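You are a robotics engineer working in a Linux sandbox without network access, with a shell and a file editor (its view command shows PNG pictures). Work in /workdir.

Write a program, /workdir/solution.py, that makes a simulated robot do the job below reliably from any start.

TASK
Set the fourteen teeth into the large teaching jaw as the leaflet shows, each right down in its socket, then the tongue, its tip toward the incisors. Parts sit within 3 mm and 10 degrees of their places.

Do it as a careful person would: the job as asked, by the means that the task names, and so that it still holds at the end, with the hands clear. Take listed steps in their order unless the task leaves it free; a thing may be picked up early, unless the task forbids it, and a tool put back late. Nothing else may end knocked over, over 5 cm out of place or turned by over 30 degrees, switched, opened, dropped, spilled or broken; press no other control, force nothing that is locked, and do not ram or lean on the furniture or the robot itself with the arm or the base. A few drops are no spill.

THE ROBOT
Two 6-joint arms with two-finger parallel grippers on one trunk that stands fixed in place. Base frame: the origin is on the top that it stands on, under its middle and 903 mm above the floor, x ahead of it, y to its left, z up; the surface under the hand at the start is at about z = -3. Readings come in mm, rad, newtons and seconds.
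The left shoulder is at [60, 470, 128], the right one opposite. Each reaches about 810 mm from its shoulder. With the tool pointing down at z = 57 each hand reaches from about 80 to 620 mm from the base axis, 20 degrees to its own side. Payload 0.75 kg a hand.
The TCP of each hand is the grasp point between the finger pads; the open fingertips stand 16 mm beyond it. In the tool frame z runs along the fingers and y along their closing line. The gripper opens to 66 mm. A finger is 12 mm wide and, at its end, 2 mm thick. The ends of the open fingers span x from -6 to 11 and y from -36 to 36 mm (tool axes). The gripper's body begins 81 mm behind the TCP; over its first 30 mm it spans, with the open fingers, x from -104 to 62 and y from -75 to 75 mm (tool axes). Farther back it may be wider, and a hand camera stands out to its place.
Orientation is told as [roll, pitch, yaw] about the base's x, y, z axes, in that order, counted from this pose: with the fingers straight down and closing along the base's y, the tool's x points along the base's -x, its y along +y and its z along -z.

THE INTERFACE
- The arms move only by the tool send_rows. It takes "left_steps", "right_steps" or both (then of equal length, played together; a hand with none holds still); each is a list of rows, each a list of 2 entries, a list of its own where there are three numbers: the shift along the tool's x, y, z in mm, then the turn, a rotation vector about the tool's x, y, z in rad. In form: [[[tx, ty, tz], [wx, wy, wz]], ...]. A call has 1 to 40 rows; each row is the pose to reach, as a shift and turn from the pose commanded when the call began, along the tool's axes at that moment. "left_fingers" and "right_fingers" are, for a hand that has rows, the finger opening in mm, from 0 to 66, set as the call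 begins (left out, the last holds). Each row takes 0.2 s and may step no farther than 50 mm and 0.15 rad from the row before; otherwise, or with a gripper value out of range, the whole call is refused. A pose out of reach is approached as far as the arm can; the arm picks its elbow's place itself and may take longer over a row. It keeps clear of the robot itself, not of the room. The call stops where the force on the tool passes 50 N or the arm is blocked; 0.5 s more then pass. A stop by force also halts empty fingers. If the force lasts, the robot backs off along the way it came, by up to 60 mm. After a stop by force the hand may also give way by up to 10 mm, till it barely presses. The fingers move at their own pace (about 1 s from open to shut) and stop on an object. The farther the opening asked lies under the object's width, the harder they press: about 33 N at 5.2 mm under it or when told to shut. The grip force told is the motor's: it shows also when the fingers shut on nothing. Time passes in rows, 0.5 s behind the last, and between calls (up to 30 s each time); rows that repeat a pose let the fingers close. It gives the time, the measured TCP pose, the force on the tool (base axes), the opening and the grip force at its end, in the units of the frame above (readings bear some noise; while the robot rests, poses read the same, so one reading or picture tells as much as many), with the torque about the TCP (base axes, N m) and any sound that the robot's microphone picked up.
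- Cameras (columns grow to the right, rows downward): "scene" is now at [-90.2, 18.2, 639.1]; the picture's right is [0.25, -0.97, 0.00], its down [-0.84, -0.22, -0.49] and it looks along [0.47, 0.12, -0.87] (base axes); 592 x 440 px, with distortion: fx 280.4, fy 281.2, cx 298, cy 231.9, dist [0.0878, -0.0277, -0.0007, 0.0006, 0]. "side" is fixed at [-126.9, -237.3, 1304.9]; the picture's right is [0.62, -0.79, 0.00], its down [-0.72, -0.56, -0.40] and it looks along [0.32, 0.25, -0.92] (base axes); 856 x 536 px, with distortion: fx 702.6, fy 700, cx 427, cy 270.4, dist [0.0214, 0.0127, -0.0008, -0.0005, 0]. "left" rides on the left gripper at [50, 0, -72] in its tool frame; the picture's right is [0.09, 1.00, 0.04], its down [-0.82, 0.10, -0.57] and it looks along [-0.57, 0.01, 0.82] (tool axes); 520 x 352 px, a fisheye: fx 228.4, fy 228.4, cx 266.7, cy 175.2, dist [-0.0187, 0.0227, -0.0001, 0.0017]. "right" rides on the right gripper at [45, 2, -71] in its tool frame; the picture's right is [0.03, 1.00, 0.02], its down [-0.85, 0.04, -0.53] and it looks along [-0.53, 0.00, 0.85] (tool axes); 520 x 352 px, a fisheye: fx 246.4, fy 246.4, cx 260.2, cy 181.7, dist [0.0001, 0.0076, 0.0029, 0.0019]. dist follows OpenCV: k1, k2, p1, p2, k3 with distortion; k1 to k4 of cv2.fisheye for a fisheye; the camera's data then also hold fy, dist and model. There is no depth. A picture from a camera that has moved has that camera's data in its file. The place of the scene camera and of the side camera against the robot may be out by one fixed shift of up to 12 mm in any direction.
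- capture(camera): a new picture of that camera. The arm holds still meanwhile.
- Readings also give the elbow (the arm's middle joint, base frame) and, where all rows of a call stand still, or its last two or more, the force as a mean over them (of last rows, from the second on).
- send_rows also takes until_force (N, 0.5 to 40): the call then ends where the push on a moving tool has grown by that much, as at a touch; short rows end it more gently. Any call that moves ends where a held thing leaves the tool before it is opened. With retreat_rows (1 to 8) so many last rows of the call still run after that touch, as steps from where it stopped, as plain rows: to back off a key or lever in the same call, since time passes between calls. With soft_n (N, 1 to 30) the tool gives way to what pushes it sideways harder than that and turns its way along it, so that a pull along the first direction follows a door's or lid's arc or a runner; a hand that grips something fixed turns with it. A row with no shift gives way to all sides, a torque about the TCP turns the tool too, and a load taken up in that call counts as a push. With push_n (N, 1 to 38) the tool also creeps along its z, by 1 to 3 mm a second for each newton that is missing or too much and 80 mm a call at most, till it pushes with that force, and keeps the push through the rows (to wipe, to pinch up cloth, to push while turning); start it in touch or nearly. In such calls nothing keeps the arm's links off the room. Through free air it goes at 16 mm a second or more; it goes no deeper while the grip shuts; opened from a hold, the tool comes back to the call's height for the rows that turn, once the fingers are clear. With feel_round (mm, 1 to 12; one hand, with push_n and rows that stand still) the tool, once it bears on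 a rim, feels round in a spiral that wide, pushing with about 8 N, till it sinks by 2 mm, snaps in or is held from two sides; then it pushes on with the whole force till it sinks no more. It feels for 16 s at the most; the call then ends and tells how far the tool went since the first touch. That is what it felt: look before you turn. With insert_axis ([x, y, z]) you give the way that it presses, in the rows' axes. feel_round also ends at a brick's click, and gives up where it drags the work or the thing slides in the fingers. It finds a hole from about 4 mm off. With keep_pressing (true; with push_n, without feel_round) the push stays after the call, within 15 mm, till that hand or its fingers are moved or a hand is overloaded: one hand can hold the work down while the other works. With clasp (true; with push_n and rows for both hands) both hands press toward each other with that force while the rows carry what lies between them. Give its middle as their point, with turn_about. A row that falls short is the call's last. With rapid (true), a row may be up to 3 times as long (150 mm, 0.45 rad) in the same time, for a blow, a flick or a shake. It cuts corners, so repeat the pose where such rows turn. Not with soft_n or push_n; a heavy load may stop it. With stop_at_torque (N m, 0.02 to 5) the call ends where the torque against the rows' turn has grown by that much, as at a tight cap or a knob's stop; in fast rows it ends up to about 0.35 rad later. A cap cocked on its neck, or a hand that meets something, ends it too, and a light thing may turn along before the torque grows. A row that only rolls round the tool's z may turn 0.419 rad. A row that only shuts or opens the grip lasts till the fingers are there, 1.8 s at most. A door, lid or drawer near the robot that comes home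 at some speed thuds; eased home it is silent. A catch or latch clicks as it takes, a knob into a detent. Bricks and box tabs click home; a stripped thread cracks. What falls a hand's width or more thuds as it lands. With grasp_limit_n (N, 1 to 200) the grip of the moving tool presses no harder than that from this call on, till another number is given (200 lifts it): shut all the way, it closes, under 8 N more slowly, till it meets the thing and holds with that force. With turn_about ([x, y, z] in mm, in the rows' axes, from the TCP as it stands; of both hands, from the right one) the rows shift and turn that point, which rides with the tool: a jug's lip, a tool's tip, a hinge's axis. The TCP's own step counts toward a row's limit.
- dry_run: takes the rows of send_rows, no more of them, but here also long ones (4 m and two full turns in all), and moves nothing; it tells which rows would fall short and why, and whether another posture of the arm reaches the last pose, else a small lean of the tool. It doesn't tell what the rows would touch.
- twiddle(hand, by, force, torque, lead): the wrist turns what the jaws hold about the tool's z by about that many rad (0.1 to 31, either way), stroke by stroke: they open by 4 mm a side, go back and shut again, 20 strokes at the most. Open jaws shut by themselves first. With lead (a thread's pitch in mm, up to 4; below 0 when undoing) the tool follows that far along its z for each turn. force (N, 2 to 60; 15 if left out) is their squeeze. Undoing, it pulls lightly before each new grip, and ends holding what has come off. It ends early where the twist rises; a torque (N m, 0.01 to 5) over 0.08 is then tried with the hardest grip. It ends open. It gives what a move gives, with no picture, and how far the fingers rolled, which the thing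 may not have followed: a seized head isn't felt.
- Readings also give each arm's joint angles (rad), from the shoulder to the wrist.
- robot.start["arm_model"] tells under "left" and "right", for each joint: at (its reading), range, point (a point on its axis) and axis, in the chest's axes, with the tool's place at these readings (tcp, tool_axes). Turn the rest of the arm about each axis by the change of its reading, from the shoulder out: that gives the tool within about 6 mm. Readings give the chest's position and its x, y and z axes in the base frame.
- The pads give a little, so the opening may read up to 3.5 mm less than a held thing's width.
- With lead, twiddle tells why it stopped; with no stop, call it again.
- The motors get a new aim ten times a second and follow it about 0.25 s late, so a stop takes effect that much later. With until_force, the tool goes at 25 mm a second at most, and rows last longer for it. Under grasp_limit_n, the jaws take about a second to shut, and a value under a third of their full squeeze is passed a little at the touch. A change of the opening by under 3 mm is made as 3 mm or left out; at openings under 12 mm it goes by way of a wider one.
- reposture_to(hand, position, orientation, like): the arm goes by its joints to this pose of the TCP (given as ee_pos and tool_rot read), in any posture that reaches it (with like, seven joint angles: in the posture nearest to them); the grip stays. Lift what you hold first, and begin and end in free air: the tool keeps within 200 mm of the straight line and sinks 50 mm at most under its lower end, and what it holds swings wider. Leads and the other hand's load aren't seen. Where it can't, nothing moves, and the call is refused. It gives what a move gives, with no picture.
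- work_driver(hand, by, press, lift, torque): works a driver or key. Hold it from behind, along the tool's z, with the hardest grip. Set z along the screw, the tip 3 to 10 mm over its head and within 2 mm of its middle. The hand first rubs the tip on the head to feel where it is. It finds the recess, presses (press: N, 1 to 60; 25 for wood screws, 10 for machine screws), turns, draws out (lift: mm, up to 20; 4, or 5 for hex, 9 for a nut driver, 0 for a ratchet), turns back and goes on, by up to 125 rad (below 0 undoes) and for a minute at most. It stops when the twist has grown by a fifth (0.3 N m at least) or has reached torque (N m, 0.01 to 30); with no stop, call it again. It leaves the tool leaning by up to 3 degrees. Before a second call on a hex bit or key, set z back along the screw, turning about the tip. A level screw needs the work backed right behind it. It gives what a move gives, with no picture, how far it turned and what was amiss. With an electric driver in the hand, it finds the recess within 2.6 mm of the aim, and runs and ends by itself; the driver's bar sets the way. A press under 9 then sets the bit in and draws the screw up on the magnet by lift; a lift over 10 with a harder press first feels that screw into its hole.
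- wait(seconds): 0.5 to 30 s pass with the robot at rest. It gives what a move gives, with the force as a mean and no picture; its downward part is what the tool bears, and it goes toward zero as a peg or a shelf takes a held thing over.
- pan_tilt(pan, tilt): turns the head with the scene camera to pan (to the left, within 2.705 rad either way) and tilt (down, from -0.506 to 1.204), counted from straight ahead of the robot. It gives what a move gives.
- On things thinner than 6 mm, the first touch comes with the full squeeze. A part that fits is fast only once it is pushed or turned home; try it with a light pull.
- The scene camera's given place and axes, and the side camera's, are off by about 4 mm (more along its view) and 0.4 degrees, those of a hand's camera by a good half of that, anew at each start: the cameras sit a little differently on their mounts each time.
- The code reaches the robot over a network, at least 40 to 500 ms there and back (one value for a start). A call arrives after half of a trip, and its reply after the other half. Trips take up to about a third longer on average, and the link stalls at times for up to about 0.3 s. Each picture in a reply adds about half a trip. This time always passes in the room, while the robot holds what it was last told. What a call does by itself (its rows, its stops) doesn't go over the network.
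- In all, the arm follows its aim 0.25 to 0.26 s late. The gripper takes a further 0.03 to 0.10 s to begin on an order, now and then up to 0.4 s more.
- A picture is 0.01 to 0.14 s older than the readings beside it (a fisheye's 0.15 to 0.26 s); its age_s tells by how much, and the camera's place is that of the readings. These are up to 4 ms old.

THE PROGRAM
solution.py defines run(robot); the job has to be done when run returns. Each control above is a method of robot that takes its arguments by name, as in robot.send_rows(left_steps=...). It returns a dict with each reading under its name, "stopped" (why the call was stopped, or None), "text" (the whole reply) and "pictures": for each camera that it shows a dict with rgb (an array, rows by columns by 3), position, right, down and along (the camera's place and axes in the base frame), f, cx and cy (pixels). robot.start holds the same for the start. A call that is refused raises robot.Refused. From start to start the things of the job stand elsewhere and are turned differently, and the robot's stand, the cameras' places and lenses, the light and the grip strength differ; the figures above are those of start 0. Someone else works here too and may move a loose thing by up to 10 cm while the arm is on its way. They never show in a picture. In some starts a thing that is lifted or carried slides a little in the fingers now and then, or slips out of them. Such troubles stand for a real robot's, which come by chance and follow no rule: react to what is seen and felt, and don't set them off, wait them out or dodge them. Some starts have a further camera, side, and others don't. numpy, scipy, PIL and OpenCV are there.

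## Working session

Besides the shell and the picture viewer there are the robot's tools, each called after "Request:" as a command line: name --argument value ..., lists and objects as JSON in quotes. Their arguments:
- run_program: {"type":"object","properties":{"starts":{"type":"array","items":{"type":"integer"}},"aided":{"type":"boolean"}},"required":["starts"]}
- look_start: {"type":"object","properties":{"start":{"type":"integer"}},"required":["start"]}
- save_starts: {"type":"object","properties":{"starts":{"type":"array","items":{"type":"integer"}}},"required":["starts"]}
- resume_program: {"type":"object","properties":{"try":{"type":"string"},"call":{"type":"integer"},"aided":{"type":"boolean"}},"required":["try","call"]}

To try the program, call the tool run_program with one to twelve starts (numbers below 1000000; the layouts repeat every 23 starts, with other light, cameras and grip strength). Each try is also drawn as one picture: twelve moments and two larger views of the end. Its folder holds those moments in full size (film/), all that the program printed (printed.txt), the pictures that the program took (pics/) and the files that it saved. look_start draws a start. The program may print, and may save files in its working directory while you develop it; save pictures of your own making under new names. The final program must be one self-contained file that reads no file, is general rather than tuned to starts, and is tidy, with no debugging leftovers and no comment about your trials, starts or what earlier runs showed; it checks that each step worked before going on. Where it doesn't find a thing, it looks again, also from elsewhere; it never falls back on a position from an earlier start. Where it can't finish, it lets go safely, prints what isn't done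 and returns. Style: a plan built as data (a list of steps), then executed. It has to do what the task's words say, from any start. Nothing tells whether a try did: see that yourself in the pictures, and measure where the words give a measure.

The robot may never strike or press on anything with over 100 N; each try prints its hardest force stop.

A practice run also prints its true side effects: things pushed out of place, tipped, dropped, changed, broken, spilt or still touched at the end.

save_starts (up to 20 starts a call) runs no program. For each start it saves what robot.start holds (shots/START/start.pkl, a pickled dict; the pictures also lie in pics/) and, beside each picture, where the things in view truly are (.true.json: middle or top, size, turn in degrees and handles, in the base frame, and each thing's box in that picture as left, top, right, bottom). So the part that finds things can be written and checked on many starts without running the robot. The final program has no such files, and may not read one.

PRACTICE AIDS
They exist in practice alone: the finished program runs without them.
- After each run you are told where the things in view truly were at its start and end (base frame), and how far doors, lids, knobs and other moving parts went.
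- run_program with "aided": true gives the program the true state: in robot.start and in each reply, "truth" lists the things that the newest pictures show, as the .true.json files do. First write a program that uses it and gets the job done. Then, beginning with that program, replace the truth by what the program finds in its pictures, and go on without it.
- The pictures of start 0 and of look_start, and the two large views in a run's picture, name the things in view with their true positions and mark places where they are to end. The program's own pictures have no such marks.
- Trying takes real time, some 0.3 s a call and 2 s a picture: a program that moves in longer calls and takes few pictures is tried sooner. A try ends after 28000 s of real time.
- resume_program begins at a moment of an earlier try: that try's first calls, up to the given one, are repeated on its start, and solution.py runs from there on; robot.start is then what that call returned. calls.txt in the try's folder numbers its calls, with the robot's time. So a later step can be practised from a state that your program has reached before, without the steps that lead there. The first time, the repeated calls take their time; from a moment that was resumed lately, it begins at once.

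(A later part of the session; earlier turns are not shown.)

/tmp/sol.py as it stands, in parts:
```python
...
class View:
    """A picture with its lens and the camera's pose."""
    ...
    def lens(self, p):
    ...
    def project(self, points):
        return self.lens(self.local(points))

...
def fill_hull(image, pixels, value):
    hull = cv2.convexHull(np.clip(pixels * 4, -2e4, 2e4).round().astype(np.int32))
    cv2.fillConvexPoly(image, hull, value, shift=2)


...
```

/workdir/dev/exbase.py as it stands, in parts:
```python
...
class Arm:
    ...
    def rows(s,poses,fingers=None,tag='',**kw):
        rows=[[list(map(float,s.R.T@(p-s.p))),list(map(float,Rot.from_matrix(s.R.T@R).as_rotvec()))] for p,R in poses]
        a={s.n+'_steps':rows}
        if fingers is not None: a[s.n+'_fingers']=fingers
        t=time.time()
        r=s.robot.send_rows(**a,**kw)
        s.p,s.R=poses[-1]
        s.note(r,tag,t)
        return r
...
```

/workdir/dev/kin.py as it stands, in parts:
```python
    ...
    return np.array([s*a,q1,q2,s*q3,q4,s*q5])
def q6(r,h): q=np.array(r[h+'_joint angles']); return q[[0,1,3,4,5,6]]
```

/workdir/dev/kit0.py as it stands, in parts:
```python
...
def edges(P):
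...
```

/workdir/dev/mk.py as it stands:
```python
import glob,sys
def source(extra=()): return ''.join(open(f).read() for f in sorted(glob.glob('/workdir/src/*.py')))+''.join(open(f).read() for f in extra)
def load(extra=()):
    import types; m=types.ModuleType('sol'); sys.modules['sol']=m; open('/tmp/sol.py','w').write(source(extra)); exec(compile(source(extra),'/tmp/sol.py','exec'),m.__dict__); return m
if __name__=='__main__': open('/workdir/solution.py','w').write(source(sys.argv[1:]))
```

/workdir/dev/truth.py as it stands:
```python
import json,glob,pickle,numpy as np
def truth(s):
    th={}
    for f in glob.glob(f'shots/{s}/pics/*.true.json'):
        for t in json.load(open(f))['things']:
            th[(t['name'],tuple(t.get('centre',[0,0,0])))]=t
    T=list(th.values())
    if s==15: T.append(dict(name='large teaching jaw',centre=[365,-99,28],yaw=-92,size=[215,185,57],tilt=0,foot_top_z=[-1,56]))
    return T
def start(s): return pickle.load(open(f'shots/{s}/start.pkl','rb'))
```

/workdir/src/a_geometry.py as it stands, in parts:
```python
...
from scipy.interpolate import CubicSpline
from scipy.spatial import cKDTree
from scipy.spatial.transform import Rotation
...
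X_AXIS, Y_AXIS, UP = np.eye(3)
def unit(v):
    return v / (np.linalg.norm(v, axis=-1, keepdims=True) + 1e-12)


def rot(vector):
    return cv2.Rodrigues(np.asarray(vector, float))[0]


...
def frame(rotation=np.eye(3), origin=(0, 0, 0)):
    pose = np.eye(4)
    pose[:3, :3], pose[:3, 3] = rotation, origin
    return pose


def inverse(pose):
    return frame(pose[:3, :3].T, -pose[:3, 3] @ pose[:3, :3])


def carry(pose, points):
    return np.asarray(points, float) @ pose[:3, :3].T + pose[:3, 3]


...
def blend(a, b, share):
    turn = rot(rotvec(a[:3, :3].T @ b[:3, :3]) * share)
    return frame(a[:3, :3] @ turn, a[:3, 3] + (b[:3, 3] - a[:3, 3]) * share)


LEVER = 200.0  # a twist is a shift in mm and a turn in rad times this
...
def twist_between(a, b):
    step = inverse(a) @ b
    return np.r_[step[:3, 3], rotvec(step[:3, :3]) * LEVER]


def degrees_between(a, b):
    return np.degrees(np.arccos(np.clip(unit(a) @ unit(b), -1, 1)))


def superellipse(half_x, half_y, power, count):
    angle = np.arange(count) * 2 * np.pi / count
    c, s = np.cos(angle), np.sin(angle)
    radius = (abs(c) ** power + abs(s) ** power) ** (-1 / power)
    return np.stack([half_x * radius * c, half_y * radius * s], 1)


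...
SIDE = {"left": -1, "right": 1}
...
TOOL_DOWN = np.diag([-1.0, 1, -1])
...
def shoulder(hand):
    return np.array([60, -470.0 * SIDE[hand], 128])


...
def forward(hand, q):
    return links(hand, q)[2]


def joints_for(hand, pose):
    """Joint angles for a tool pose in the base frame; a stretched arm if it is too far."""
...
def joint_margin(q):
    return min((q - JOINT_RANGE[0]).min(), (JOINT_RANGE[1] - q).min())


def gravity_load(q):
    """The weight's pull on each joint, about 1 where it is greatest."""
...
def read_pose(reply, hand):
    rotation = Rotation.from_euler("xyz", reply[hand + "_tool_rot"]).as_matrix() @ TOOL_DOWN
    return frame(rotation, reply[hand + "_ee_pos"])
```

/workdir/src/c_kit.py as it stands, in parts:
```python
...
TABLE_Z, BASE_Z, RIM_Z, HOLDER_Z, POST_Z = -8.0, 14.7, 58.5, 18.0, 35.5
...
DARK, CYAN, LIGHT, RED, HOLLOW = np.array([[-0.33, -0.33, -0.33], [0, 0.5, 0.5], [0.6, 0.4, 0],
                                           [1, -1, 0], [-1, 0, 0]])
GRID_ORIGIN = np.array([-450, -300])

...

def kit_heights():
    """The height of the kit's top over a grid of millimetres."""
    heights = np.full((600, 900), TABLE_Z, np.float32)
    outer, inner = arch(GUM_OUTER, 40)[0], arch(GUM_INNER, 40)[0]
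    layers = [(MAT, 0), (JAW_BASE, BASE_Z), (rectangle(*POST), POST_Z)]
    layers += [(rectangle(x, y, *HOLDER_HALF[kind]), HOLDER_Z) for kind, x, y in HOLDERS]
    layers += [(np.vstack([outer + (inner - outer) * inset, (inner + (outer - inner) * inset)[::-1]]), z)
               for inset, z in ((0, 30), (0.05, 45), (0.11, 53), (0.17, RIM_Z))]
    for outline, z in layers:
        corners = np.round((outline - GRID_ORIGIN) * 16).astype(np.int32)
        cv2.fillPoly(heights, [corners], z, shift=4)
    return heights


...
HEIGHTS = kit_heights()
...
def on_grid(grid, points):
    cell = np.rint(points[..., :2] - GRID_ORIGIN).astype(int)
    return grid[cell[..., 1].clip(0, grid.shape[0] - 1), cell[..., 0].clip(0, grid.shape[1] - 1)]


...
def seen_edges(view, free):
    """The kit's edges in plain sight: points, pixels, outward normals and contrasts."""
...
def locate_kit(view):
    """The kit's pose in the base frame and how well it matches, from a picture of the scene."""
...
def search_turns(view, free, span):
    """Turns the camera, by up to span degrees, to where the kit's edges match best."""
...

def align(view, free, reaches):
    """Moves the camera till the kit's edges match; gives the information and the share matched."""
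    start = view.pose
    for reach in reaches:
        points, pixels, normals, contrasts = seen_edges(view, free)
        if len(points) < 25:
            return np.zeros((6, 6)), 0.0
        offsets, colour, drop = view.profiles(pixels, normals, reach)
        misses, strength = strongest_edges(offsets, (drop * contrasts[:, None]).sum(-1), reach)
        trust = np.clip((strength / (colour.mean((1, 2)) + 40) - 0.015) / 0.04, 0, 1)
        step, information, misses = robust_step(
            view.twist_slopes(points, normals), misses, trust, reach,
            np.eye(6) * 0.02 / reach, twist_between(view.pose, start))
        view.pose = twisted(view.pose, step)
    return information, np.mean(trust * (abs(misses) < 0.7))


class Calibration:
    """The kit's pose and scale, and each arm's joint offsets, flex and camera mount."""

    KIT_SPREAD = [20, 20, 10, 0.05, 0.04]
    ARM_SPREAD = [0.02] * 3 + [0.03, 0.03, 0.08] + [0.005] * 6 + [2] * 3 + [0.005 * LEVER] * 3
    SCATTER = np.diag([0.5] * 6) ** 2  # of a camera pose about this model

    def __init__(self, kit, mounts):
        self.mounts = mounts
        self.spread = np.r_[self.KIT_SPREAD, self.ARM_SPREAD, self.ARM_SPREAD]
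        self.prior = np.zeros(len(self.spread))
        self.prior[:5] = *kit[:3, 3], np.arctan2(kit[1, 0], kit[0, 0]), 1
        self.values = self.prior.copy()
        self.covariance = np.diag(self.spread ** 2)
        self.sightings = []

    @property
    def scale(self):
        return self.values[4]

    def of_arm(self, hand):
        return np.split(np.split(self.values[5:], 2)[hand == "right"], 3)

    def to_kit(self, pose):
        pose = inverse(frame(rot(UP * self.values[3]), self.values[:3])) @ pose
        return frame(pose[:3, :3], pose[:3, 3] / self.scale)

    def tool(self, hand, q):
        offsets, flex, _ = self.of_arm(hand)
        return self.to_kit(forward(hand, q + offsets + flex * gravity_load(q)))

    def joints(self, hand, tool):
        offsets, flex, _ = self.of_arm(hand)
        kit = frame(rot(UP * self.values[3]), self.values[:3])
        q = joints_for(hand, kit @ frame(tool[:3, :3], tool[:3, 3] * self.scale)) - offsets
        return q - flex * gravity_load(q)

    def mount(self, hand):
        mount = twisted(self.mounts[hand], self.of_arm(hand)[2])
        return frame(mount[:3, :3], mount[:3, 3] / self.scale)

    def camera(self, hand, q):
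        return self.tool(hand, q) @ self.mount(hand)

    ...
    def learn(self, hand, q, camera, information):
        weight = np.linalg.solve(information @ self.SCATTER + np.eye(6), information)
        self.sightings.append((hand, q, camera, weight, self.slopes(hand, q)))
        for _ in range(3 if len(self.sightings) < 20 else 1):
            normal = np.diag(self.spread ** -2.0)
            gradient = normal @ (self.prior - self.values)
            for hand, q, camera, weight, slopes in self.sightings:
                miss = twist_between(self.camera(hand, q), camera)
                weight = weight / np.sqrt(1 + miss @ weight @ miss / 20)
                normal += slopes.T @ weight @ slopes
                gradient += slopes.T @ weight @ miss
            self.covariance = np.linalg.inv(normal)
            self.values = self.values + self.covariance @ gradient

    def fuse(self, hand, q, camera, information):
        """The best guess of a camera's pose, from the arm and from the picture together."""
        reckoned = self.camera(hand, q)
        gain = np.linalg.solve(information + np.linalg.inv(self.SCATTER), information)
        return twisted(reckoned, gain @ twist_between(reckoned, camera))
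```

```bash
cd /workdir; python3 - <<'E'
s=open('src/c_kit.py').read()
s=s.replace("GRID_ORIGIN = np.array([-450, -300])","GRID_ORIGIN, GRID_SHAPE = np.array([-540, -440]), (800, 1080)")
s=s.replace("heights = np.full((600, 900), TABLE_Z, np.float32)","heights = np.full(GRID_SHAPE, TABLE_Z, np.float32)")
s=s.replace('''        corners = np.round((outline - GRID_ORIGIN) * 16).astype(np.int32)
        cv2.fillPoly(heights, [corners], z, shift=4)
''','''        fill_grid(heights, outline, z)
''')
s=s.replace('''def kit_heights():''','''def fill_grid(grid, outline, value):
    cv2.fillPoly(grid, [np.round((outline - GRID_ORIGIN) * 16).astype(np.int32)], value, shift=4)


def kit_heights():''')
s=s.replace('''def align(view, free, reaches):
    """Moves the camera till the kit's edges match; gives the information and the share matched."""
    start = view.pose
    for reach in reaches:
        points, pixels, normals, contrasts = seen_edges(view, free)
''','''def align(view, edges, reaches, stiffness=np.eye(6) * 0.01):
    """Moves the camera till the edges match; gives the information and the share matched."""
    start = view.pose
    for reach in reaches:
        points, pixels, normals, contrasts = edges()
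''').replace('''            np.eye(6) * 0.02 / reach, twist_between(view.pose, start))''','''            stiffness, twist_between(view.pose, start))''').replace("return information, np.mean(trust","return information / 0.5 ** 2, np.mean(trust")
s=s.replace('''    ARM_SPREAD = [0.02] * 3 + [0.03, 0.03, 0.08] + [0.005] * 6 + [2] * 3 + [0.005 * LEVER] * 3
''','''    MOUNT_SPREAD = np.array([1.6, 1.6, 3, 1, 1, 1])
    ARM_SPREAD = [0.02] * 3 + [0.03, 0.03, 0.08] + [0.005] * 6 + list(MOUNT_SPREAD)
''')
s=s.replace('''    def __init__(self, kit, mounts):
        self.mounts = mounts
''','''    def __init__(self, kit, mounts):
        """mounts holds for each hand the camera's pose in the tool frame and its information."""
        self.mounts = {hand: mounts[hand][0] for hand in SIDE}
''').replace('''        self.covariance = np.diag(self.spread ** 2)
''','''        self.stiffness = np.diag(self.spread ** -2.0)
        for hand, first in (("left", 17), ("right", 35)):
            self.stiffness[first:first + 6, first:first + 6] += mounts[hand][1]
        self.covariance = np.linalg.inv(self.stiffness)
''').replace("normal = np.diag(self.spread ** -2.0)\n","normal = self.stiffness.copy()\n")
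s=s.replace('''    def to_kit(self, pose):
        pose = inverse(frame(rot(UP * self.values[3]), self.values[:3])) @ pose
''','''    @property
    def kit(self):
        return frame(rot(UP * self.values[3]), self.values[:3])

    def to_kit(self, pose):
        pose = inverse(self.kit) @ pose
''').replace('''        kit = frame(rot(UP * self.values[3]), self.values[:3])
        q = joints_for(hand, kit @''','''        q = joints_for(hand, self.kit @''')
open('src/c_kit.py','w').write(s)
E
cat > src/d_gripper.py <<'E'
# ------------------------------------------------------------------------- the gripper

OPEN = 66.0
FINGERTIP = np.array([3.7, 0, 15.6])
# sections of a finger: z, both ends in x, and both faces in y counted from half the opening
FINGER = np.array([[15.6, -1.2, 8.6, -0.1, 1.9], [-20, -14.1, 15.7, 3.5, 17.3],
                   [-42, -22, 20, 5.7, 24.5], [-50, -25, 27, 6.3, 26.5],
                   [-62, -27, 27, 6.5, 27.5], [-82, -22, 19, 6.5, 28]])
# boxes of rail, hand camera, the bracket opposite and wrist: x, y and z ranges
BODY = [((-34, 32), (-76, 76), (-115, -81)), ((32, 66), (-20, 20), (-95, -66)),
        ((-95, -34), (-24, 24), (-135, -88)), ((-118, -95), (-24, 24), (-135, -92)),
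        ((-35, 35), (-35, 35), (-215, -115))]


def finger_section(z, opening, side):
    low, high, inner, outer = (np.interp(-z, -FINGER[:, 0], column) for column in FINGER.T[1:])
    inner, outer = side * (opening / 2 + inner), side * (opening / 2 + outer)
    return np.array([[low, inner, z], [high, inner, z], [high, outer, z], [low, outer, z]])


def along_outline(corners, count):
    share = (np.arange(count) / count)[:, None, None]
    return (corners + (np.roll(corners, -1, 0) - corners) * share).reshape(-1, 3)


def box_surface(ranges, spacing=14):
    axes = [np.linspace(low, high, int((high - low) / spacing) + 2) for low, high in ranges]
    points = np.array(list(product(*axes)))
    return points[(points[:, :, None] == np.array(ranges)).any((1, 2))]


SHUT_FINGERS = np.vstack([along_outline(finger_section(z, 0.3, side), 3) for side in (1, -1)
                          for z in (15.6, 12, 8, 4, 0, -5, -11, -18, -26, -36, -48, -62)])
BODY_POINTS = np.vstack([box_surface(ranges) for ranges in BODY])


def finger_points(opening):
    return SHUT_FINGERS + np.sign(SHUT_FINGERS[:, 1:2]) * Y_AXIS * opening / 2


def mask_fingers(view, mount, opening):
    """Marks where a hand camera sees past its own fingers and within its lens."""
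    covered = np.zeros(view.free.shape, np.uint8)
    levels = np.r_[15.6, -2, FINGER[1:, 0]]
    for side in (1, -1):
        rings = [view.lens(carry(inverse(mount), along_outline(finger_section(z, opening, side), 4)))
                 for z in levels]
        for pair in zip(rings, rings[1:]):
            fill_hull(covered, np.vstack(pair), 1)
    rows, cols = np.indices(covered.shape)
    covered[np.hypot(cols - view.centre[0], rows - view.centre[1]) > 245] = 1
    covered[:2], covered[-2:] = 1, 1
    view.free = cv2.dilate(covered, cv2.getStructuringElement(cv2.MORPH_ELLIPSE, (5, 5))) == 0


def finger_edges(view, opening):
    """The straight outlines of the fingers' ends, as seen_edges gives the kit's."""
    points, tangents, inside = [], [], []
    for side in (1, -1):
        tip, root = finger_section(15.6, opening, side), finger_section(-20, opening, side)
        for a, b, count in ((tip[0], root[0], 30), (tip[2], root[2], 24), (tip[0], tip[1], 4)):
            points += list(a + (b - a) * np.linspace(0.15, 0.85, count)[:, None])
            tangents += [unit(b - a)] * count
            inside += [0.7 * tip.mean(0) + 0.3 * root.mean(0)] * count
    points, pixels = np.array(points), view.project(np.array(points))
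    normals = unit(view.project(points + np.array(tangents) / 3) - pixels)[:, ::-1] * [1, -1]
    normals *= np.sign(((pixels - view.project(np.array(inside))) * normals).sum(1))[:, None]
    return points, pixels, normals, np.tile(DARK, (len(points), 1))


def measure_mount(reply, picture, hand):
    """A hand camera's pose in the tool frame, from where it sees the fingers."""
    view = View(picture)
    given = view.pose = inverse(read_pose(reply, hand)) @ view.pose
    information, share = align(view, lambda: finger_edges(view, reply[hand + "_width"]),
                               (12, 8, 5, 3, 2, 2), np.diag(Calibration.MOUNT_SPREAD ** -2) / 10)
    return (view.pose, information) if share > 0.55 else (given, np.zeros((6, 6)))


E
cat > src/e_parts.py <<'E'
# --------------------------------------------------------------------------- the parts

def loft(levels, power, cusps=0, depth=0.0, offsets=None):
    """Vertices of a convex piece through rings of (z, half x, half y); cusps wave its top."""
    count, rings = 40, []
    wave = depth * (0.5 + 0.5 * np.cos(cusps * np.arange(count) * 2 * np.pi / count))
    for k, (z, a, b) in enumerate(levels):
        heights = z - wave * max(0, 1 - (len(levels) - 1 - k) / 2)
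        rings.append(np.c_[superellipse(a, b, power, count), heights] + (offsets[k] if offsets else 0))
    return np.vstack(rings)


def tongue_body():
    sections = [(-47.5, 18.5, 7.9, 27.6), (-42.5, 24.2, 11.6, 31.4), (-25.4, 26.6, 12.8, 32.9),
                (0, 25.7, 12.4, 32.2), (20.5, 23.2, 10.8, 30), (34.3, 18.8, 8.6, 27.6),
                (44, 13.1, 6.2, 25.4), (49.8, 3.8, 1.8, 23.1)]
    return loft([s[:3] for s in sections], 3.0, offsets=[Y_AXIS * s[3] for s in sections])[:, [2, 0, 1]]


# Each part is a list of convex pieces, its crown first; z runs up from the root's tip.
PIECES = {
    "incisor": [loft([(31.2, 6.2, 6.7), (36.1, 7.5, 7), (41, 8.1, 6.5), (47.1, 8.2, 5.1),
                      (52.9, 7.5, 3.4), (56.3, 6.2, 2.3)], 2.85),
                loft([(0, 2.4, 3.3), (31.2, 6.2, 6.5)], 2.85)],
    "canine": [loft([(37.5, 7.9, 8), (43, 9.4, 8.3), (50.7, 10.2, 7.3), (54.9, 9.1, 6.4),
                     (61, 6.4, 4.8), (66.9, 2, 2.5)], 2.8),
               loft([(0, 3.7, 3.8), (37.5, 7.8, 7.7)], 2.8)],
    "premolar": [loft([(32.9, 7.5, 8.4), (37.3, 9.3, 10.3), (43.2, 10.15, 11.4), (49.3, 10.15, 11.3),
                       (53.9, 9, 10.5), (57.4, 7.9, 8.8)], 2.85, 2, 4.6),
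                 loft([(0, 3.6, 3.6), (32.9, 7, 8.7)], 2.85)],
    "molar": [loft([(27.7, 10.5, 10), (33.4, 14.25, 13.55), (39.4, 15.75, 14.7), (44.7, 15.35, 14.5),
                    (48.1, 14.2, 13.2), (51, 12.4, 10.8)], 2.9, 4, 4.4)]
    + [loft([(0, 1.4, 5.6), (27.7, 6, 10.4)], 2.9, offsets=[X_AXIS * 4.1 * side, X_AXIS * 5.2 * side])
       for side in (1, -1)],
    "tongue": [tongue_body(), loft([(0, 12, 3.5), (21, 16, 6)], 3.0)],
}
VERTICES = {kind: np.vstack(pieces) for kind, pieces in PIECES.items()}


@dataclass(eq=False)
class Part:
    kind: str
    pose: np.ndarray
    seated: bool = False

    def points(self):
        return carry(self.pose, VERTICES[self.kind])


E
cat > src/g_motion.py <<'E'
# --------------------------------------------------------------------- obstacles and arms

class Obstacles:
    """A map of the heights of all that stands on the table, to keep a hand clear of it."""

    STEPS = np.array([0, 1, 2, 3, 5, 8, 12, 18])

    def __init__(self, heights, parts=()):
        self.heights = heights.copy()
        for part in parts:
            for piece in PIECES[part.kind]:
                self.add(carry(part.pose, piece))
        discs = (cv2.getStructuringElement(cv2.MORPH_ELLIPSE, (2 * r + 1,) * 2) for r in self.STEPS)
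        self.ceilings = np.stack([cv2.dilate(self.heights, disc) + np.float32(r)
                                  for r, disc in zip(self.STEPS, discs)], -1)

    def add(self, points):
        """Raises the map to the top of the points' convex hull."""
        low = np.floor(points[:, :2].min(0) - GRID_ORIGIN).astype(int).clip(0)
        high = np.ceil(points[:, :2].max(0) - GRID_ORIGIN).astype(int).clip(0) + 1
        window = self.heights[low[1]:high[1], low[0]:high[0]]
        cells = np.stack(np.indices(window.shape)[::-1], -1) + low + GRID_ORIGIN
        planes = ConvexHull(points).equations
        level = -(cells @ planes[:, :2].T + planes[:, 3]) / (planes[:, 2] + 1e-9)
        top, bottom = level[..., planes[:, 2] >= 0].min(-1), level[..., planes[:, 2] < 0].max(-1)
        np.maximum(window, np.where(top >= bottom, top, TABLE_Z), out=window, casting="unsafe")

    def clearance(self, points):
        """The least room round the points, in steps up to 18 mm; -1 if one is inside something."""
        free = (points[..., 2:] > on_grid(self.ceilings, points)).reshape(-1, len(self.STEPS))
        return np.r_[-1, self.STEPS][free.all(0).sum()]


class Arm:
    """Moves one hand to poses of the kit's frame, making up for sag and friction."""

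    SAG = np.array([0, 22, 10, 8, 8, 0]) / 1000
    DRAG = np.array([3.8, -5, 8, 2, 1.5, 5.5]) / 1000
    LOAD_DRAG = np.array([0, 22, 0, 3.5, 4, 0]) / 1000
    PARKED = np.array([0.1, -0.55, 1.85, 0, 1.65, 0])

    def __init__(self, robot, hand):
        self.robot, self.hand, self.reply = robot, hand, robot.start
        self.calibration = None
        self.aim = read_pose(self.reply, hand)  # the pose last commanded
        self.aim_known = False
        self.sense = np.zeros(6)  # the way that each joint turned last
        self.learned_lag = np.zeros((2, 6))
        self.bias = np.eye(4)  # what the last picture added to the calibration

    @property
    def q(self):
        return joints_for(self.hand, read_pose(self.reply, self.hand))

    @property
    def opening(self):
        return self.reply[self.hand + "_width"]

    @property
    def tool(self):
        return self.bias @ self.calibration.tool(self.hand, self.q)

    def joints(self, tool):
        return self.calibration.joints(self.hand, inverse(self.bias) @ tool)

    def lag(self, q):
        load = gravity_load(q)
        return (self.SAG * load - self.sense * (self.DRAG + self.LOAD_DRAG * abs(load))
                + self.learned_lag[(self.sense > 0) * 1, np.arange(6)])

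    def send(self, aims, fingers=None, **options):
        """Plays commanded poses; False if the robot stopped on the way."""
        poses = [self.aim]
        for aim in aims:
            step = twist_between(poses[-1], aim)
            rows = int(max(np.linalg.norm(step[:3]) / 48, np.linalg.norm(step[3:]) / LEVER / 0.145)) + 1
            poses += [blend(poses[-1], aim, (k + 1) / rows) for k in range(rows)]
        if fingers is not None:
            options[self.hand + "_fingers"] = float(np.clip(fingers, 0, OPEN))
        for first in range(1, len(poses), 40):
            batch = poses[first:first + 40]
            steps = [twist_between(self.aim, pose) for pose in batch]
            options[self.hand + "_steps"] = [[s[:3].tolist(), (s[3:] / LEVER).tolist()] for s in steps]
            self.reply = self.robot.send_rows(**options)
            self.aim = batch[-1]
            if self.reply["stopped"] or abs(self.q - joints_for(self.hand, self.aim)).max() > 0.16:
                self.aim, self.aim_known = forward(self.hand, self.q - self.lag(self.q)), False
                return False
        return True

    def follow(self, path, fingers=None, in_air=True, **options):
        """Takes the joints through a path, one row for each entry."""
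        anchor, aims, turned = self.q, [], np.zeros(6, bool)
        for q in path:
            moves = abs(q - anchor) > 0.0015
            self.sense = np.where(moves, np.sign(q - anchor), self.sense)
            anchor, turned = np.where(moves, q, anchor), turned | moves
            aims.append(forward(self.hand, q - self.lag(q)))
        done = self.send(aims, fingers, **options)
        if done and in_air:
            miss = np.clip(self.q - path[-1], -0.012, 0.012)
            self.learned_lag[(self.sense > 0) * 1, np.arange(6)] += 0.35 * miss * turned
        return done

    def anchor(self):
        """In free air, makes the commanded pose known again."""
        if not self.aim_known:
            aim = forward(self.hand, self.q - self.lag(self.q))
            angles = Rotation.from_matrix(aim[:3, :3] @ TOOL_DOWN).as_euler("xyz")
            try:
                self.reply = self.robot.reposture_to(
                    hand=self.hand, position=aim[:3, 3].tolist(), orientation=angles.tolist(),
                    like=self.reply[self.hand + "_joint angles"])
            except self.robot.Refused:
                return
            self.aim, self.aim_known = aim, True

    def sweep(self, waypoints):
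        """A path from here through joint waypoints, easing in and out."""
        knots = np.array([self.q, *waypoints])
        rows = np.r_[0, np.cumsum(np.linalg.norm(np.diff(knots, axis=0) * [15, 15, 11, 6, 8, 7], axis=1))]
        at = rows[-1] * (1 - np.cos(np.linspace(0, np.pi, int(rows[-1] * 1.2) + 3)[1:])) / 2
        return np.stack([np.interp(at, rows, column) for column in knots.T], 1)

    def glide(self, goal, pace=10.0, fingers=None, **options):
        """Moves the tool in a straight line, at about pace mm a row."""
        start = self.tool
        rows = int(np.linalg.norm(twist_between(start, goal)) / pace) + 1
        path = [self.joints(blend(start, goal, (k + 1) / rows)) for k in range(rows)]
        return self.follow(path + path[-1:], fingers, **options)

    def miss(self, goal):
        return np.linalg.norm(carry(self.tool, FINGERTIP) - carry(goal, FINGERTIP))

    def settle(self, goal, tolerance, tries=6):
        """Corrects the tool's pose till it is close enough to the goal."""
        for _ in range(tries):
            if self.miss(goal) <= tolerance or not self.glide(goal):
                break
        return self.miss(goal)

    def set_fingers(self, opening, **options):
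        return self.send([self.aim] * 6, opening, **options)


E
sed -i 's/from scipy.spatial import cKDTree/from scipy.spatial import ConvexHull/' src/a_geometry.py
cat > src/h_bench.py <<'E'
# ------------------------------------------------------------------------ the workbench

LEAFLET_LEAN, LEAFLET_HEIGHT, LEAFLET_HALF_WIDTH = 0.54, 255.0, 270.0
# the two scrub tops beside the mat: x range and height
CLOTHS = [((325, 540), 38.0), ((-540, -365), 75.0), ((-540, -430), 145.0)]
# target x and y, azimuth and elevation of the camera in degrees, and distance, for the right hand
SURVEY = [(60, -10, -60, 70, 310), (50, -130, -10, 62, 270), (210, -110, -100, 58, 270),
          (230, -30, -10, 54, 280), (220, -60, 80, 75, 280), (240, 20, 170, 72, 280),
          (210, 100, -90, 72, 270), (40, 120, 0, 64, 270)]
SIGHT_TILT = 18.0  # between the tool's z and the clearest line of sight of its camera


def tool_axes(azimuth, tilt):
    """Fingers down and the camera toward the azimuth, then the tips swung away from it."""
    return rot(UP * (azimuth + np.pi)) @ rot(-Y_AXIS * tilt) @ TOOL_DOWN


class Bench:
    """The robot and all that it knows about the table."""

    def __init__(self, robot):
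        self.robot = robot
        self.arms = {hand: Arm(robot, hand) for hand in SIDE}
        self.calibration = None
        self.views = []
        self.parts = []
        self.held = {}  # for a hand, its part and that part's pose in the tool frame
        self.leaflet = (138.0, 0.0)  # y of its foot at x = 0, and that line's slope
        self.room = HEIGHTS

    def map_room(self):
        """The heights of the kit, the leaflet, the cloths and the robot's own feet."""
        y, x = np.indices(GRID_SHAPE) + GRID_ORIGIN[::-1, None, None]
        slope = (y - self.leaflet[0] - self.leaflet[1] * x) / np.tan(LEAFLET_LEAN) + TABLE_Z
        room = np.maximum(HEIGHTS, np.where(abs(x) < LEAFLET_HALF_WIDTH,
                                            slope.clip(None, LEAFLET_HEIGHT), TABLE_Z))
        for (low, high), top in CLOTHS:
            room[(x >= low) & (x <= high) & (y > -170) & (y < 190)] = top
        for foot, radius, top in ((np.zeros(3), 55, 700), (shoulder("left"), 95, 160),
                                  (shoulder("right"), 95, 160)):
            centre = self.calibration.to_kit(frame(origin=foot))[:2, 3]
            room[np.hypot(x - centre[0], y - centre[1]) < radius] = top
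        self.room = room.astype(np.float32)

    def obstacles(self, without=()):
        carried = [part for part, _ in self.held.values()]
        return Obstacles(self.room, [p for p in self.parts if p not in without and p not in carried])

    def hand_points(self, hand, opening):
        points = np.vstack([finger_points(opening), BODY_POINTS]) / self.calibration.scale
        if hand in self.held:
            part, in_hand = self.held[hand]
            points = np.vstack([points, carry(in_hand, VERTICES[part.kind][::3])])
        return points

    def travel(self, hand, goal, fingers=None):
        """Takes a hand through the air to joint angles, the other one out of its way."""
        for other in self.arms.values():
            if other.hand != hand and abs(other.q - Arm.PARKED).max() > 0.2:
                self.fly(other, Arm.PARKED)
        return self.fly(self.arms[hand], goal, fingers)

    def fly(self, arm, goal, fingers=None):
        arm.anchor()
        obstacles = self.obstacles()
        points = self.hand_points(arm.hand, max(arm.opening, fingers or 0))

        def room_along(path):
            rooms = [obstacles.clearance(carry(self.calibration.tool(arm.hand, q), points))
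                     for q in np.vstack([path, (path[1:] + path[:-1]) / 2])]
            return np.minimum(np.array(rooms) - 18, 0) @ np.minimum(np.array(rooms) - 18, 0)

        raised = [np.array([0, -lift, 0, 0, 0, 0]) for lift in (0, 0.08, 0.16, 0.28, 0.45)]
        paths = [arm.sweep([arm.q + lift, goal + lift, goal]) for lift in raised]
        return arm.follow(min(paths, key=room_along), fingers)

    def look(self, hand):
        """Takes a picture with a hand's camera and finds out exactly where it was taken from."""
        arm, calibration = self.arms[hand], self.calibration
        view = View(self.robot.capture(camera=hand)["pictures"][hand])
        view.pose = calibration.camera(hand, arm.q)
        mask_fingers(view, calibration.mounts[hand], arm.opening)
        free = view.free
        doubt = calibration.doubt(hand, arm.q)
        if doubt > 0.8:
            search_turns(view, free, min(8.0, 2 * doubt))
        information, share = align(view, lambda: seen_edges(view, free),
                                   (8, 5, 3, 2, 2) if doubt > 0.8 else (4, 2, 2))
        if share > 0.45:
            calibration.learn(hand, arm.q, view.pose, information)
        else:
            information = np.zeros((6, 6))
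        view.hand, view.q, view.measured = hand, arm.q, (view.pose, information)
        view.share = share
        view.pose = calibration.fuse(hand, arm.q, *view.measured)
        arm.bias = view.pose @ inverse(calibration.camera(hand, arm.q))
        self.views.append(view)
        return view

    def vantage(self, hands, target, azimuth, elevation, distance):
        """A hand and its joint angles for a look at the target, as nearly as asked as can be."""
        obstacles = self.obstacles()
        changes = product(range(-180, 180, 15), (0, -8, 8, -16, -24, -32), (0, 40))
        for turn, rise, back in sorted(changes, key=lambda c: abs(c[0]) / 3 + abs(c[1]) + c[2] / 2):
            axes = tool_axes(np.radians(azimuth + turn), np.radians(90 - SIGHT_TILT - elevation - rise))
            eye = target - (distance + back) * axes @ rot(-Y_AXIS * np.radians(SIGHT_TILT))[:, 2]
            for hand in hands:
                tool = frame(axes, eye - axes @ self.calibration.mount(hand)[:3, 3])
                q = self.calibration.joints(hand, tool)
                if (joint_margin(q) > 0.03
                        and obstacles.clearance(carry(tool, self.hand_points(hand, OPEN))) >= 18):
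                    return hand, q
        return None

    def look_at(self, hands, target, azimuth, elevation, distance):
        found = self.vantage(hands, np.asarray(target, float), azimuth, elevation, distance)
        if found:
            self.travel(*found, fingers=OPEN)
            return self.look(found[0])
        return None

    def find_kit(self):
        """Parks the arms and finds the kit with the head's camera."""
        mounts = {}
        for hand, arm in self.arms.items():
            mounts[hand] = measure_mount(self.robot.start, self.robot.start["pictures"][hand], hand)
            arm.anchor()
            arm.follow(arm.sweep([arm.q + [0, -0.2, 0, 0, 0, 0], Arm.PARKED]), OPEN)
        for pan, tilt in ((0, 1.0), (0.25, 0.9), (-0.25, 0.9)):
            self.robot.pan_tilt(pan=pan, tilt=tilt)
            kit, match = locate_kit(View(self.robot.capture(camera="scene")["pictures"]["scene"]))
            if match > 0.17:
                self.calibration = Calibration(kit, mounts)
                for arm in self.arms.values():
                    arm.calibration = self.calibration
                self.map_room()
                return True
        return False

    def survey(self):
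        for hand, side in (("right", 1), ("left", -1)):
            for x, y, azimuth, elevation, distance in SURVEY:
                self.look_at([hand], (side * x, y, 25), 90 + side * (azimuth - 90), elevation, distance)
        for view in self.views:
            view.pose = self.calibration.fuse(view.hand, view.q, *view.measured)


E
cat > dev/log.py <<'E'

# ======== development only
import pickle, time, traceback
np.set_printoptions(precision=1, suppress=True, linewidth=200)
class Logged:
    def __init__(s, robot):
        s.r=robot; s.start=robot.start; s.Refused=robot.Refused; s.log=[]; s.truth={}; s.t0=time.time()
        s.f=open('log.pkl','wb'); pickle.dump(('start',{},s.start),s.f)
    def __getattr__(s, name):
        def call(**kw):
            try: r=getattr(s.r,name)(**kw)
            except s.Refused as e:
                pickle.dump((name,kw,str(e)),s.f); s.f.flush(); print('REFUSED',name,e); raise
            pickle.dump((name,kw,r),s.f); s.f.flush(); s.last=r; s.log.append(name)
            if r.get('stopped'): print('STOPPED',len(s.log),name,r['stopped'])
            return r
        return call
def run(robot):
    robot=Logged(robot)
    try: main(robot)
    except Exception: traceback.print_exc()
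    print('calls',len(robot.log),'real',round(time.time()-robot.t0),'cpu',round(time.process_time()))
E
cat > dev/x1.py <<'E'
def main(robot):
    b=Bench(robot); b.find_kit(); b.survey(); c=b.calibration
    print('share',np.array([v.share for v in b.views])*100, 'kit',c.values[:3],np.degrees(c.values[3]).round(1),c.scale.round(3))
    for h in SIDE: a=c.of_arm(h); print(h,a[0]*1000,a[1]*1000,a[2])
    print(np.array([twist_between(c.camera(h,q),cam) for h,q,cam,w,s in c.sightings]).std(0))
E
cat > dev/fake.py <<'E'
"""A kinematic stand-in, to check code paths without the simulator."""
import numpy as np, pickle
class Replay:
    class Refused(Exception): pass
    def __init__(s,path):
        s.L=[]
        with open(path+'/log.pkl','rb') as f:
            while True:
                try: s.L.append(pickle.load(f))
                except EOFError: break
        s.start=s.L[0][2]; s.k=0; s.strict=True
    def __getattr__(s,name):
        def call(**kw):
            s.k+=1
            if s.k>=len(s.L): raise StopIteration('end of log')
            n,k,r=s.L[s.k]
            if n!=name or set(k)!=set(kw): raise StopIteration(f'diverged at {s.k}: log {n} {list(k)} now {name} {list(kw)}')
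            if isinstance(r,str): raise s.Refused(r)
            s.last=r
            return r
        return call
E
python3 dev/mk.py dev/log.py dev/x1.py; python3 - <<'E'
import sys,time; sys.path.insert(0,'dev')
import mk; mk.load(); from sol import *
from truth import *
np.set_printoptions(precision=2,suppress=True,linewidth=200)
class R: pass
for s in (0,8,15):
    r=R(); r.start=start(s); b=Bench(r)
    m={h:measure_mount(r.start,r.start['pictures'][h],h) for h in SIDE}
    b.calibration=Calibration(locate_kit(View(r.start['pictures']['scene']))[0],m); b.map_room(); t=time.time(); b.obstacles(); print(time.time()-t)
    print([np.sqrt(np.diag(np.linalg.inv(m[h][1]+np.diag(Calibration.MOUNT_SPREAD**-2)))) for h in SIDE], forward('right',Arm.PARKED)[:3,3])
    for hand, side in (("right", 1), ("left", -1)):
        for x, y, azimuth, elevation, distance in SURVEY:
            f=b.vantage([hand],np.array((side * x, y, 25.)), 90 + side * (azimuth - 90), elevation, distance)
            c=b.calibration.camera(*f); d=c[:3,3]-(side * x, y, 25.)
            print(hand,f[1],b.calibration.tool(*f)[:3,3].round(),round(np.degrees(np.arctan2(d[1],d[0]*side))-azimuth),round(90-degrees_between(d,UP)-elevation))
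E
```

```text
0.12646746635437012
[array([0.36, 0.26, 0.12, 0.6 , 0.69, 0.19]), array([0.34, 0.24, 0.11, 0.61, 0.68, 0.17])] [ 279.95 -447.93  299.09]
right [ 1.03  0.45  0.87 -0.02  1.79  0.5 ] [ 90. -57. 247.] 0 0
right [ 1.14  0.09  1.55  0.05  1.33 -0.27] [ 117. -139.  202.] 0 0
right [ 1.35 -0.12  1.84 -0.25  1.42  1.56] [ 199. -189.  196.] 0 0
right [ 0.43 -0.26  1.98  0.27  1.25 -1.03] [326. -44. 198.] 0 0
right [ 0.81  0.09  1.48 -0.04  1.54 -2.15] [222. -31. 222.] 0 0
right [0.74 0.31 1.18 0.   1.65 2.48] [201.  24. 220.] 0 0
right [0.66 0.4  1.07 0.   1.67 0.66] [213.  64. 211.] 0 0
right [ 0.64  0.74  0.57  0.22  1.66 -0.89] [126. 123. 193.] 0 -8
left [ 0.96  0.23  1.22 -0.01  1.66  0.43] [-88. -56. 243.] 0 0
left [ 1.06 -0.09  1.78  0.06  1.28 -0.34] [-115. -140.  198.] 0 0
left [ 1.28 -0.32  2.04 -0.25  1.4   1.5 ] [-198. -186.  193.] 0 0
left [ 0.21 -0.33  2.05  0.3   1.31 -1.25] [-323.  -45.  196.] 0 0
left [ 0.69 -0.06  1.68 -0.04  1.49 -2.28] [-224.  -33.  218.] 0 0
left [ 0.62  0.16  1.4  -0.    1.58  2.36] [-203.   25.  216.] 0 0
left [ 0.55  0.27  1.29 -0.    1.59  0.55] [-211.   66.  207.] 0 0
left [ 0.63  0.71  0.59  0.11  1.76 -0.92] [-99. 121. 200.] 0 0
0.10060477256774902
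[array([0.37, 0.26, 0.13, 0.62, 0.7 , 0.18]), array([0.37, 0.25, 0.13, 0.6 , 0.71, 0.21])] [ 279.95 -447.93  299.09]
right [ 0.89  0.06  1.45 -0.01  1.6   0.33] [ 92. -52. 244.] 0 0
right [ 0.98 -0.24  1.94  0.08  1.29 -0.46] [ 114. -134.  199.] 0 0
right [ 1.23 -0.53  2.2  -0.24  1.43  1.4 ] [ 204. -186.  194.] 0 0
right [ 0.02 -0.33  2.05  0.32  1.38 -1.47] [323. -39. 196.] 0 0
right [ 0.59 -0.16  1.79 -0.04  1.48 -2.41] [218. -34. 218.] 0 0
right [0.53 0.04 1.56 0.   1.54 2.24] [204.  19. 217.] 0 0
right [0.45 0.16 1.43 0.   1.55 0.41] [217.  67. 207.] 0 0
right [ 0.57  0.54  0.88  0.12  1.65 -1.03] [ 98. 127. 201.] 0 0
left [ 1.08  0.63  0.58 -0.01  1.89  0.33] [-101.  -46.  240.] 15 0
left [ 1.23  0.25  1.36  0.02  1.36 -0.13] [-114. -138.  195.] 0 0
left [ 1.43  0.05  1.66 -0.25  1.45  1.67] [-200. -186.  190.] 0 0
left [ 0.64 -0.24  1.98  0.22  1.17 -0.78] [-323.  -43.  193.] 0 0
left [ 0.94  0.18  1.39 -0.05  1.56 -1.99] [-221.  -33.  215.] 0 0
left [ 0.84  0.38  1.1  -0.    1.66  2.62] [-203.   23.  214.] 0 0
left [ 0.76  0.46  1.   -0.    1.68  0.8 ] [-213.   66.  204.] 0 0
left [ 0.78  0.68  0.71  0.13  1.51 -0.48] [-120.  102.  188.] -15 -8
0.11716413497924805
[array([0.35, 0.23, 0.12, 0.57, 0.7 , 0.17]), array([0.37, 0.26, 0.14, 0.63, 0.7 , 0.19])] [ 279.95 -447.93  299.09]
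right [ 0.84  0.04  1.49 -0.01  1.58  0.32] [ 96. -54. 240.] 0 0
right [ 0.93 -0.25  1.96  0.08  1.28 -0.49] [ 117. -132.  195.] 0 0
right [ 1.19 -0.55  2.23 -0.24  1.42  1.4 ] [ 206. -189.  190.] 0 0
right [-0.04 -0.32  2.05  0.32  1.37 -1.5 ] [326. -37. 192.] 0 0
right [ 0.55 -0.15  1.79 -0.03  1.47 -2.42] [216. -29. 215.] 0 0
right [0.5  0.03 1.58 0.   1.53 2.24] [200.  17. 213.] 0 0
right [0.4  0.15 1.47 0.   1.53 0.4 ] [220.  64. 204.] 0 0
right [ 0.52  0.54  0.9   0.12  1.63 -1.04] [101. 130. 197.] 0 0
left [ 1.16  0.49  0.84 -0.1   1.67  0.62] [-100.  -84.  238.] 0 -8
left [ 1.21  0.3   1.27  0.03  1.4  -0.19] [-114. -144.  202.] 0 0
left [ 1.38  0.09  1.58 -0.25  1.47  1.58] [-194. -186.  197.] 0 0
left [ 0.63 -0.17  1.89  0.23  1.2  -0.83] [-324.  -49.  199.] 0 0
left [ 0.91  0.24  1.28 -0.05  1.6  -2.06] [-227.  -34.  222.] 0 0
left [ 0.82  0.51  0.86 -0.    1.77  2.57] [-204.   29.  220.] 0 0
left [ 0.76  0.63  0.68 -0.    1.83  0.76] [-208.   66.  211.] 0 0
left [ 0.67  0.74  0.65  0.33  1.49 -0.88] [-147.  118.  181.] 0 -16
```

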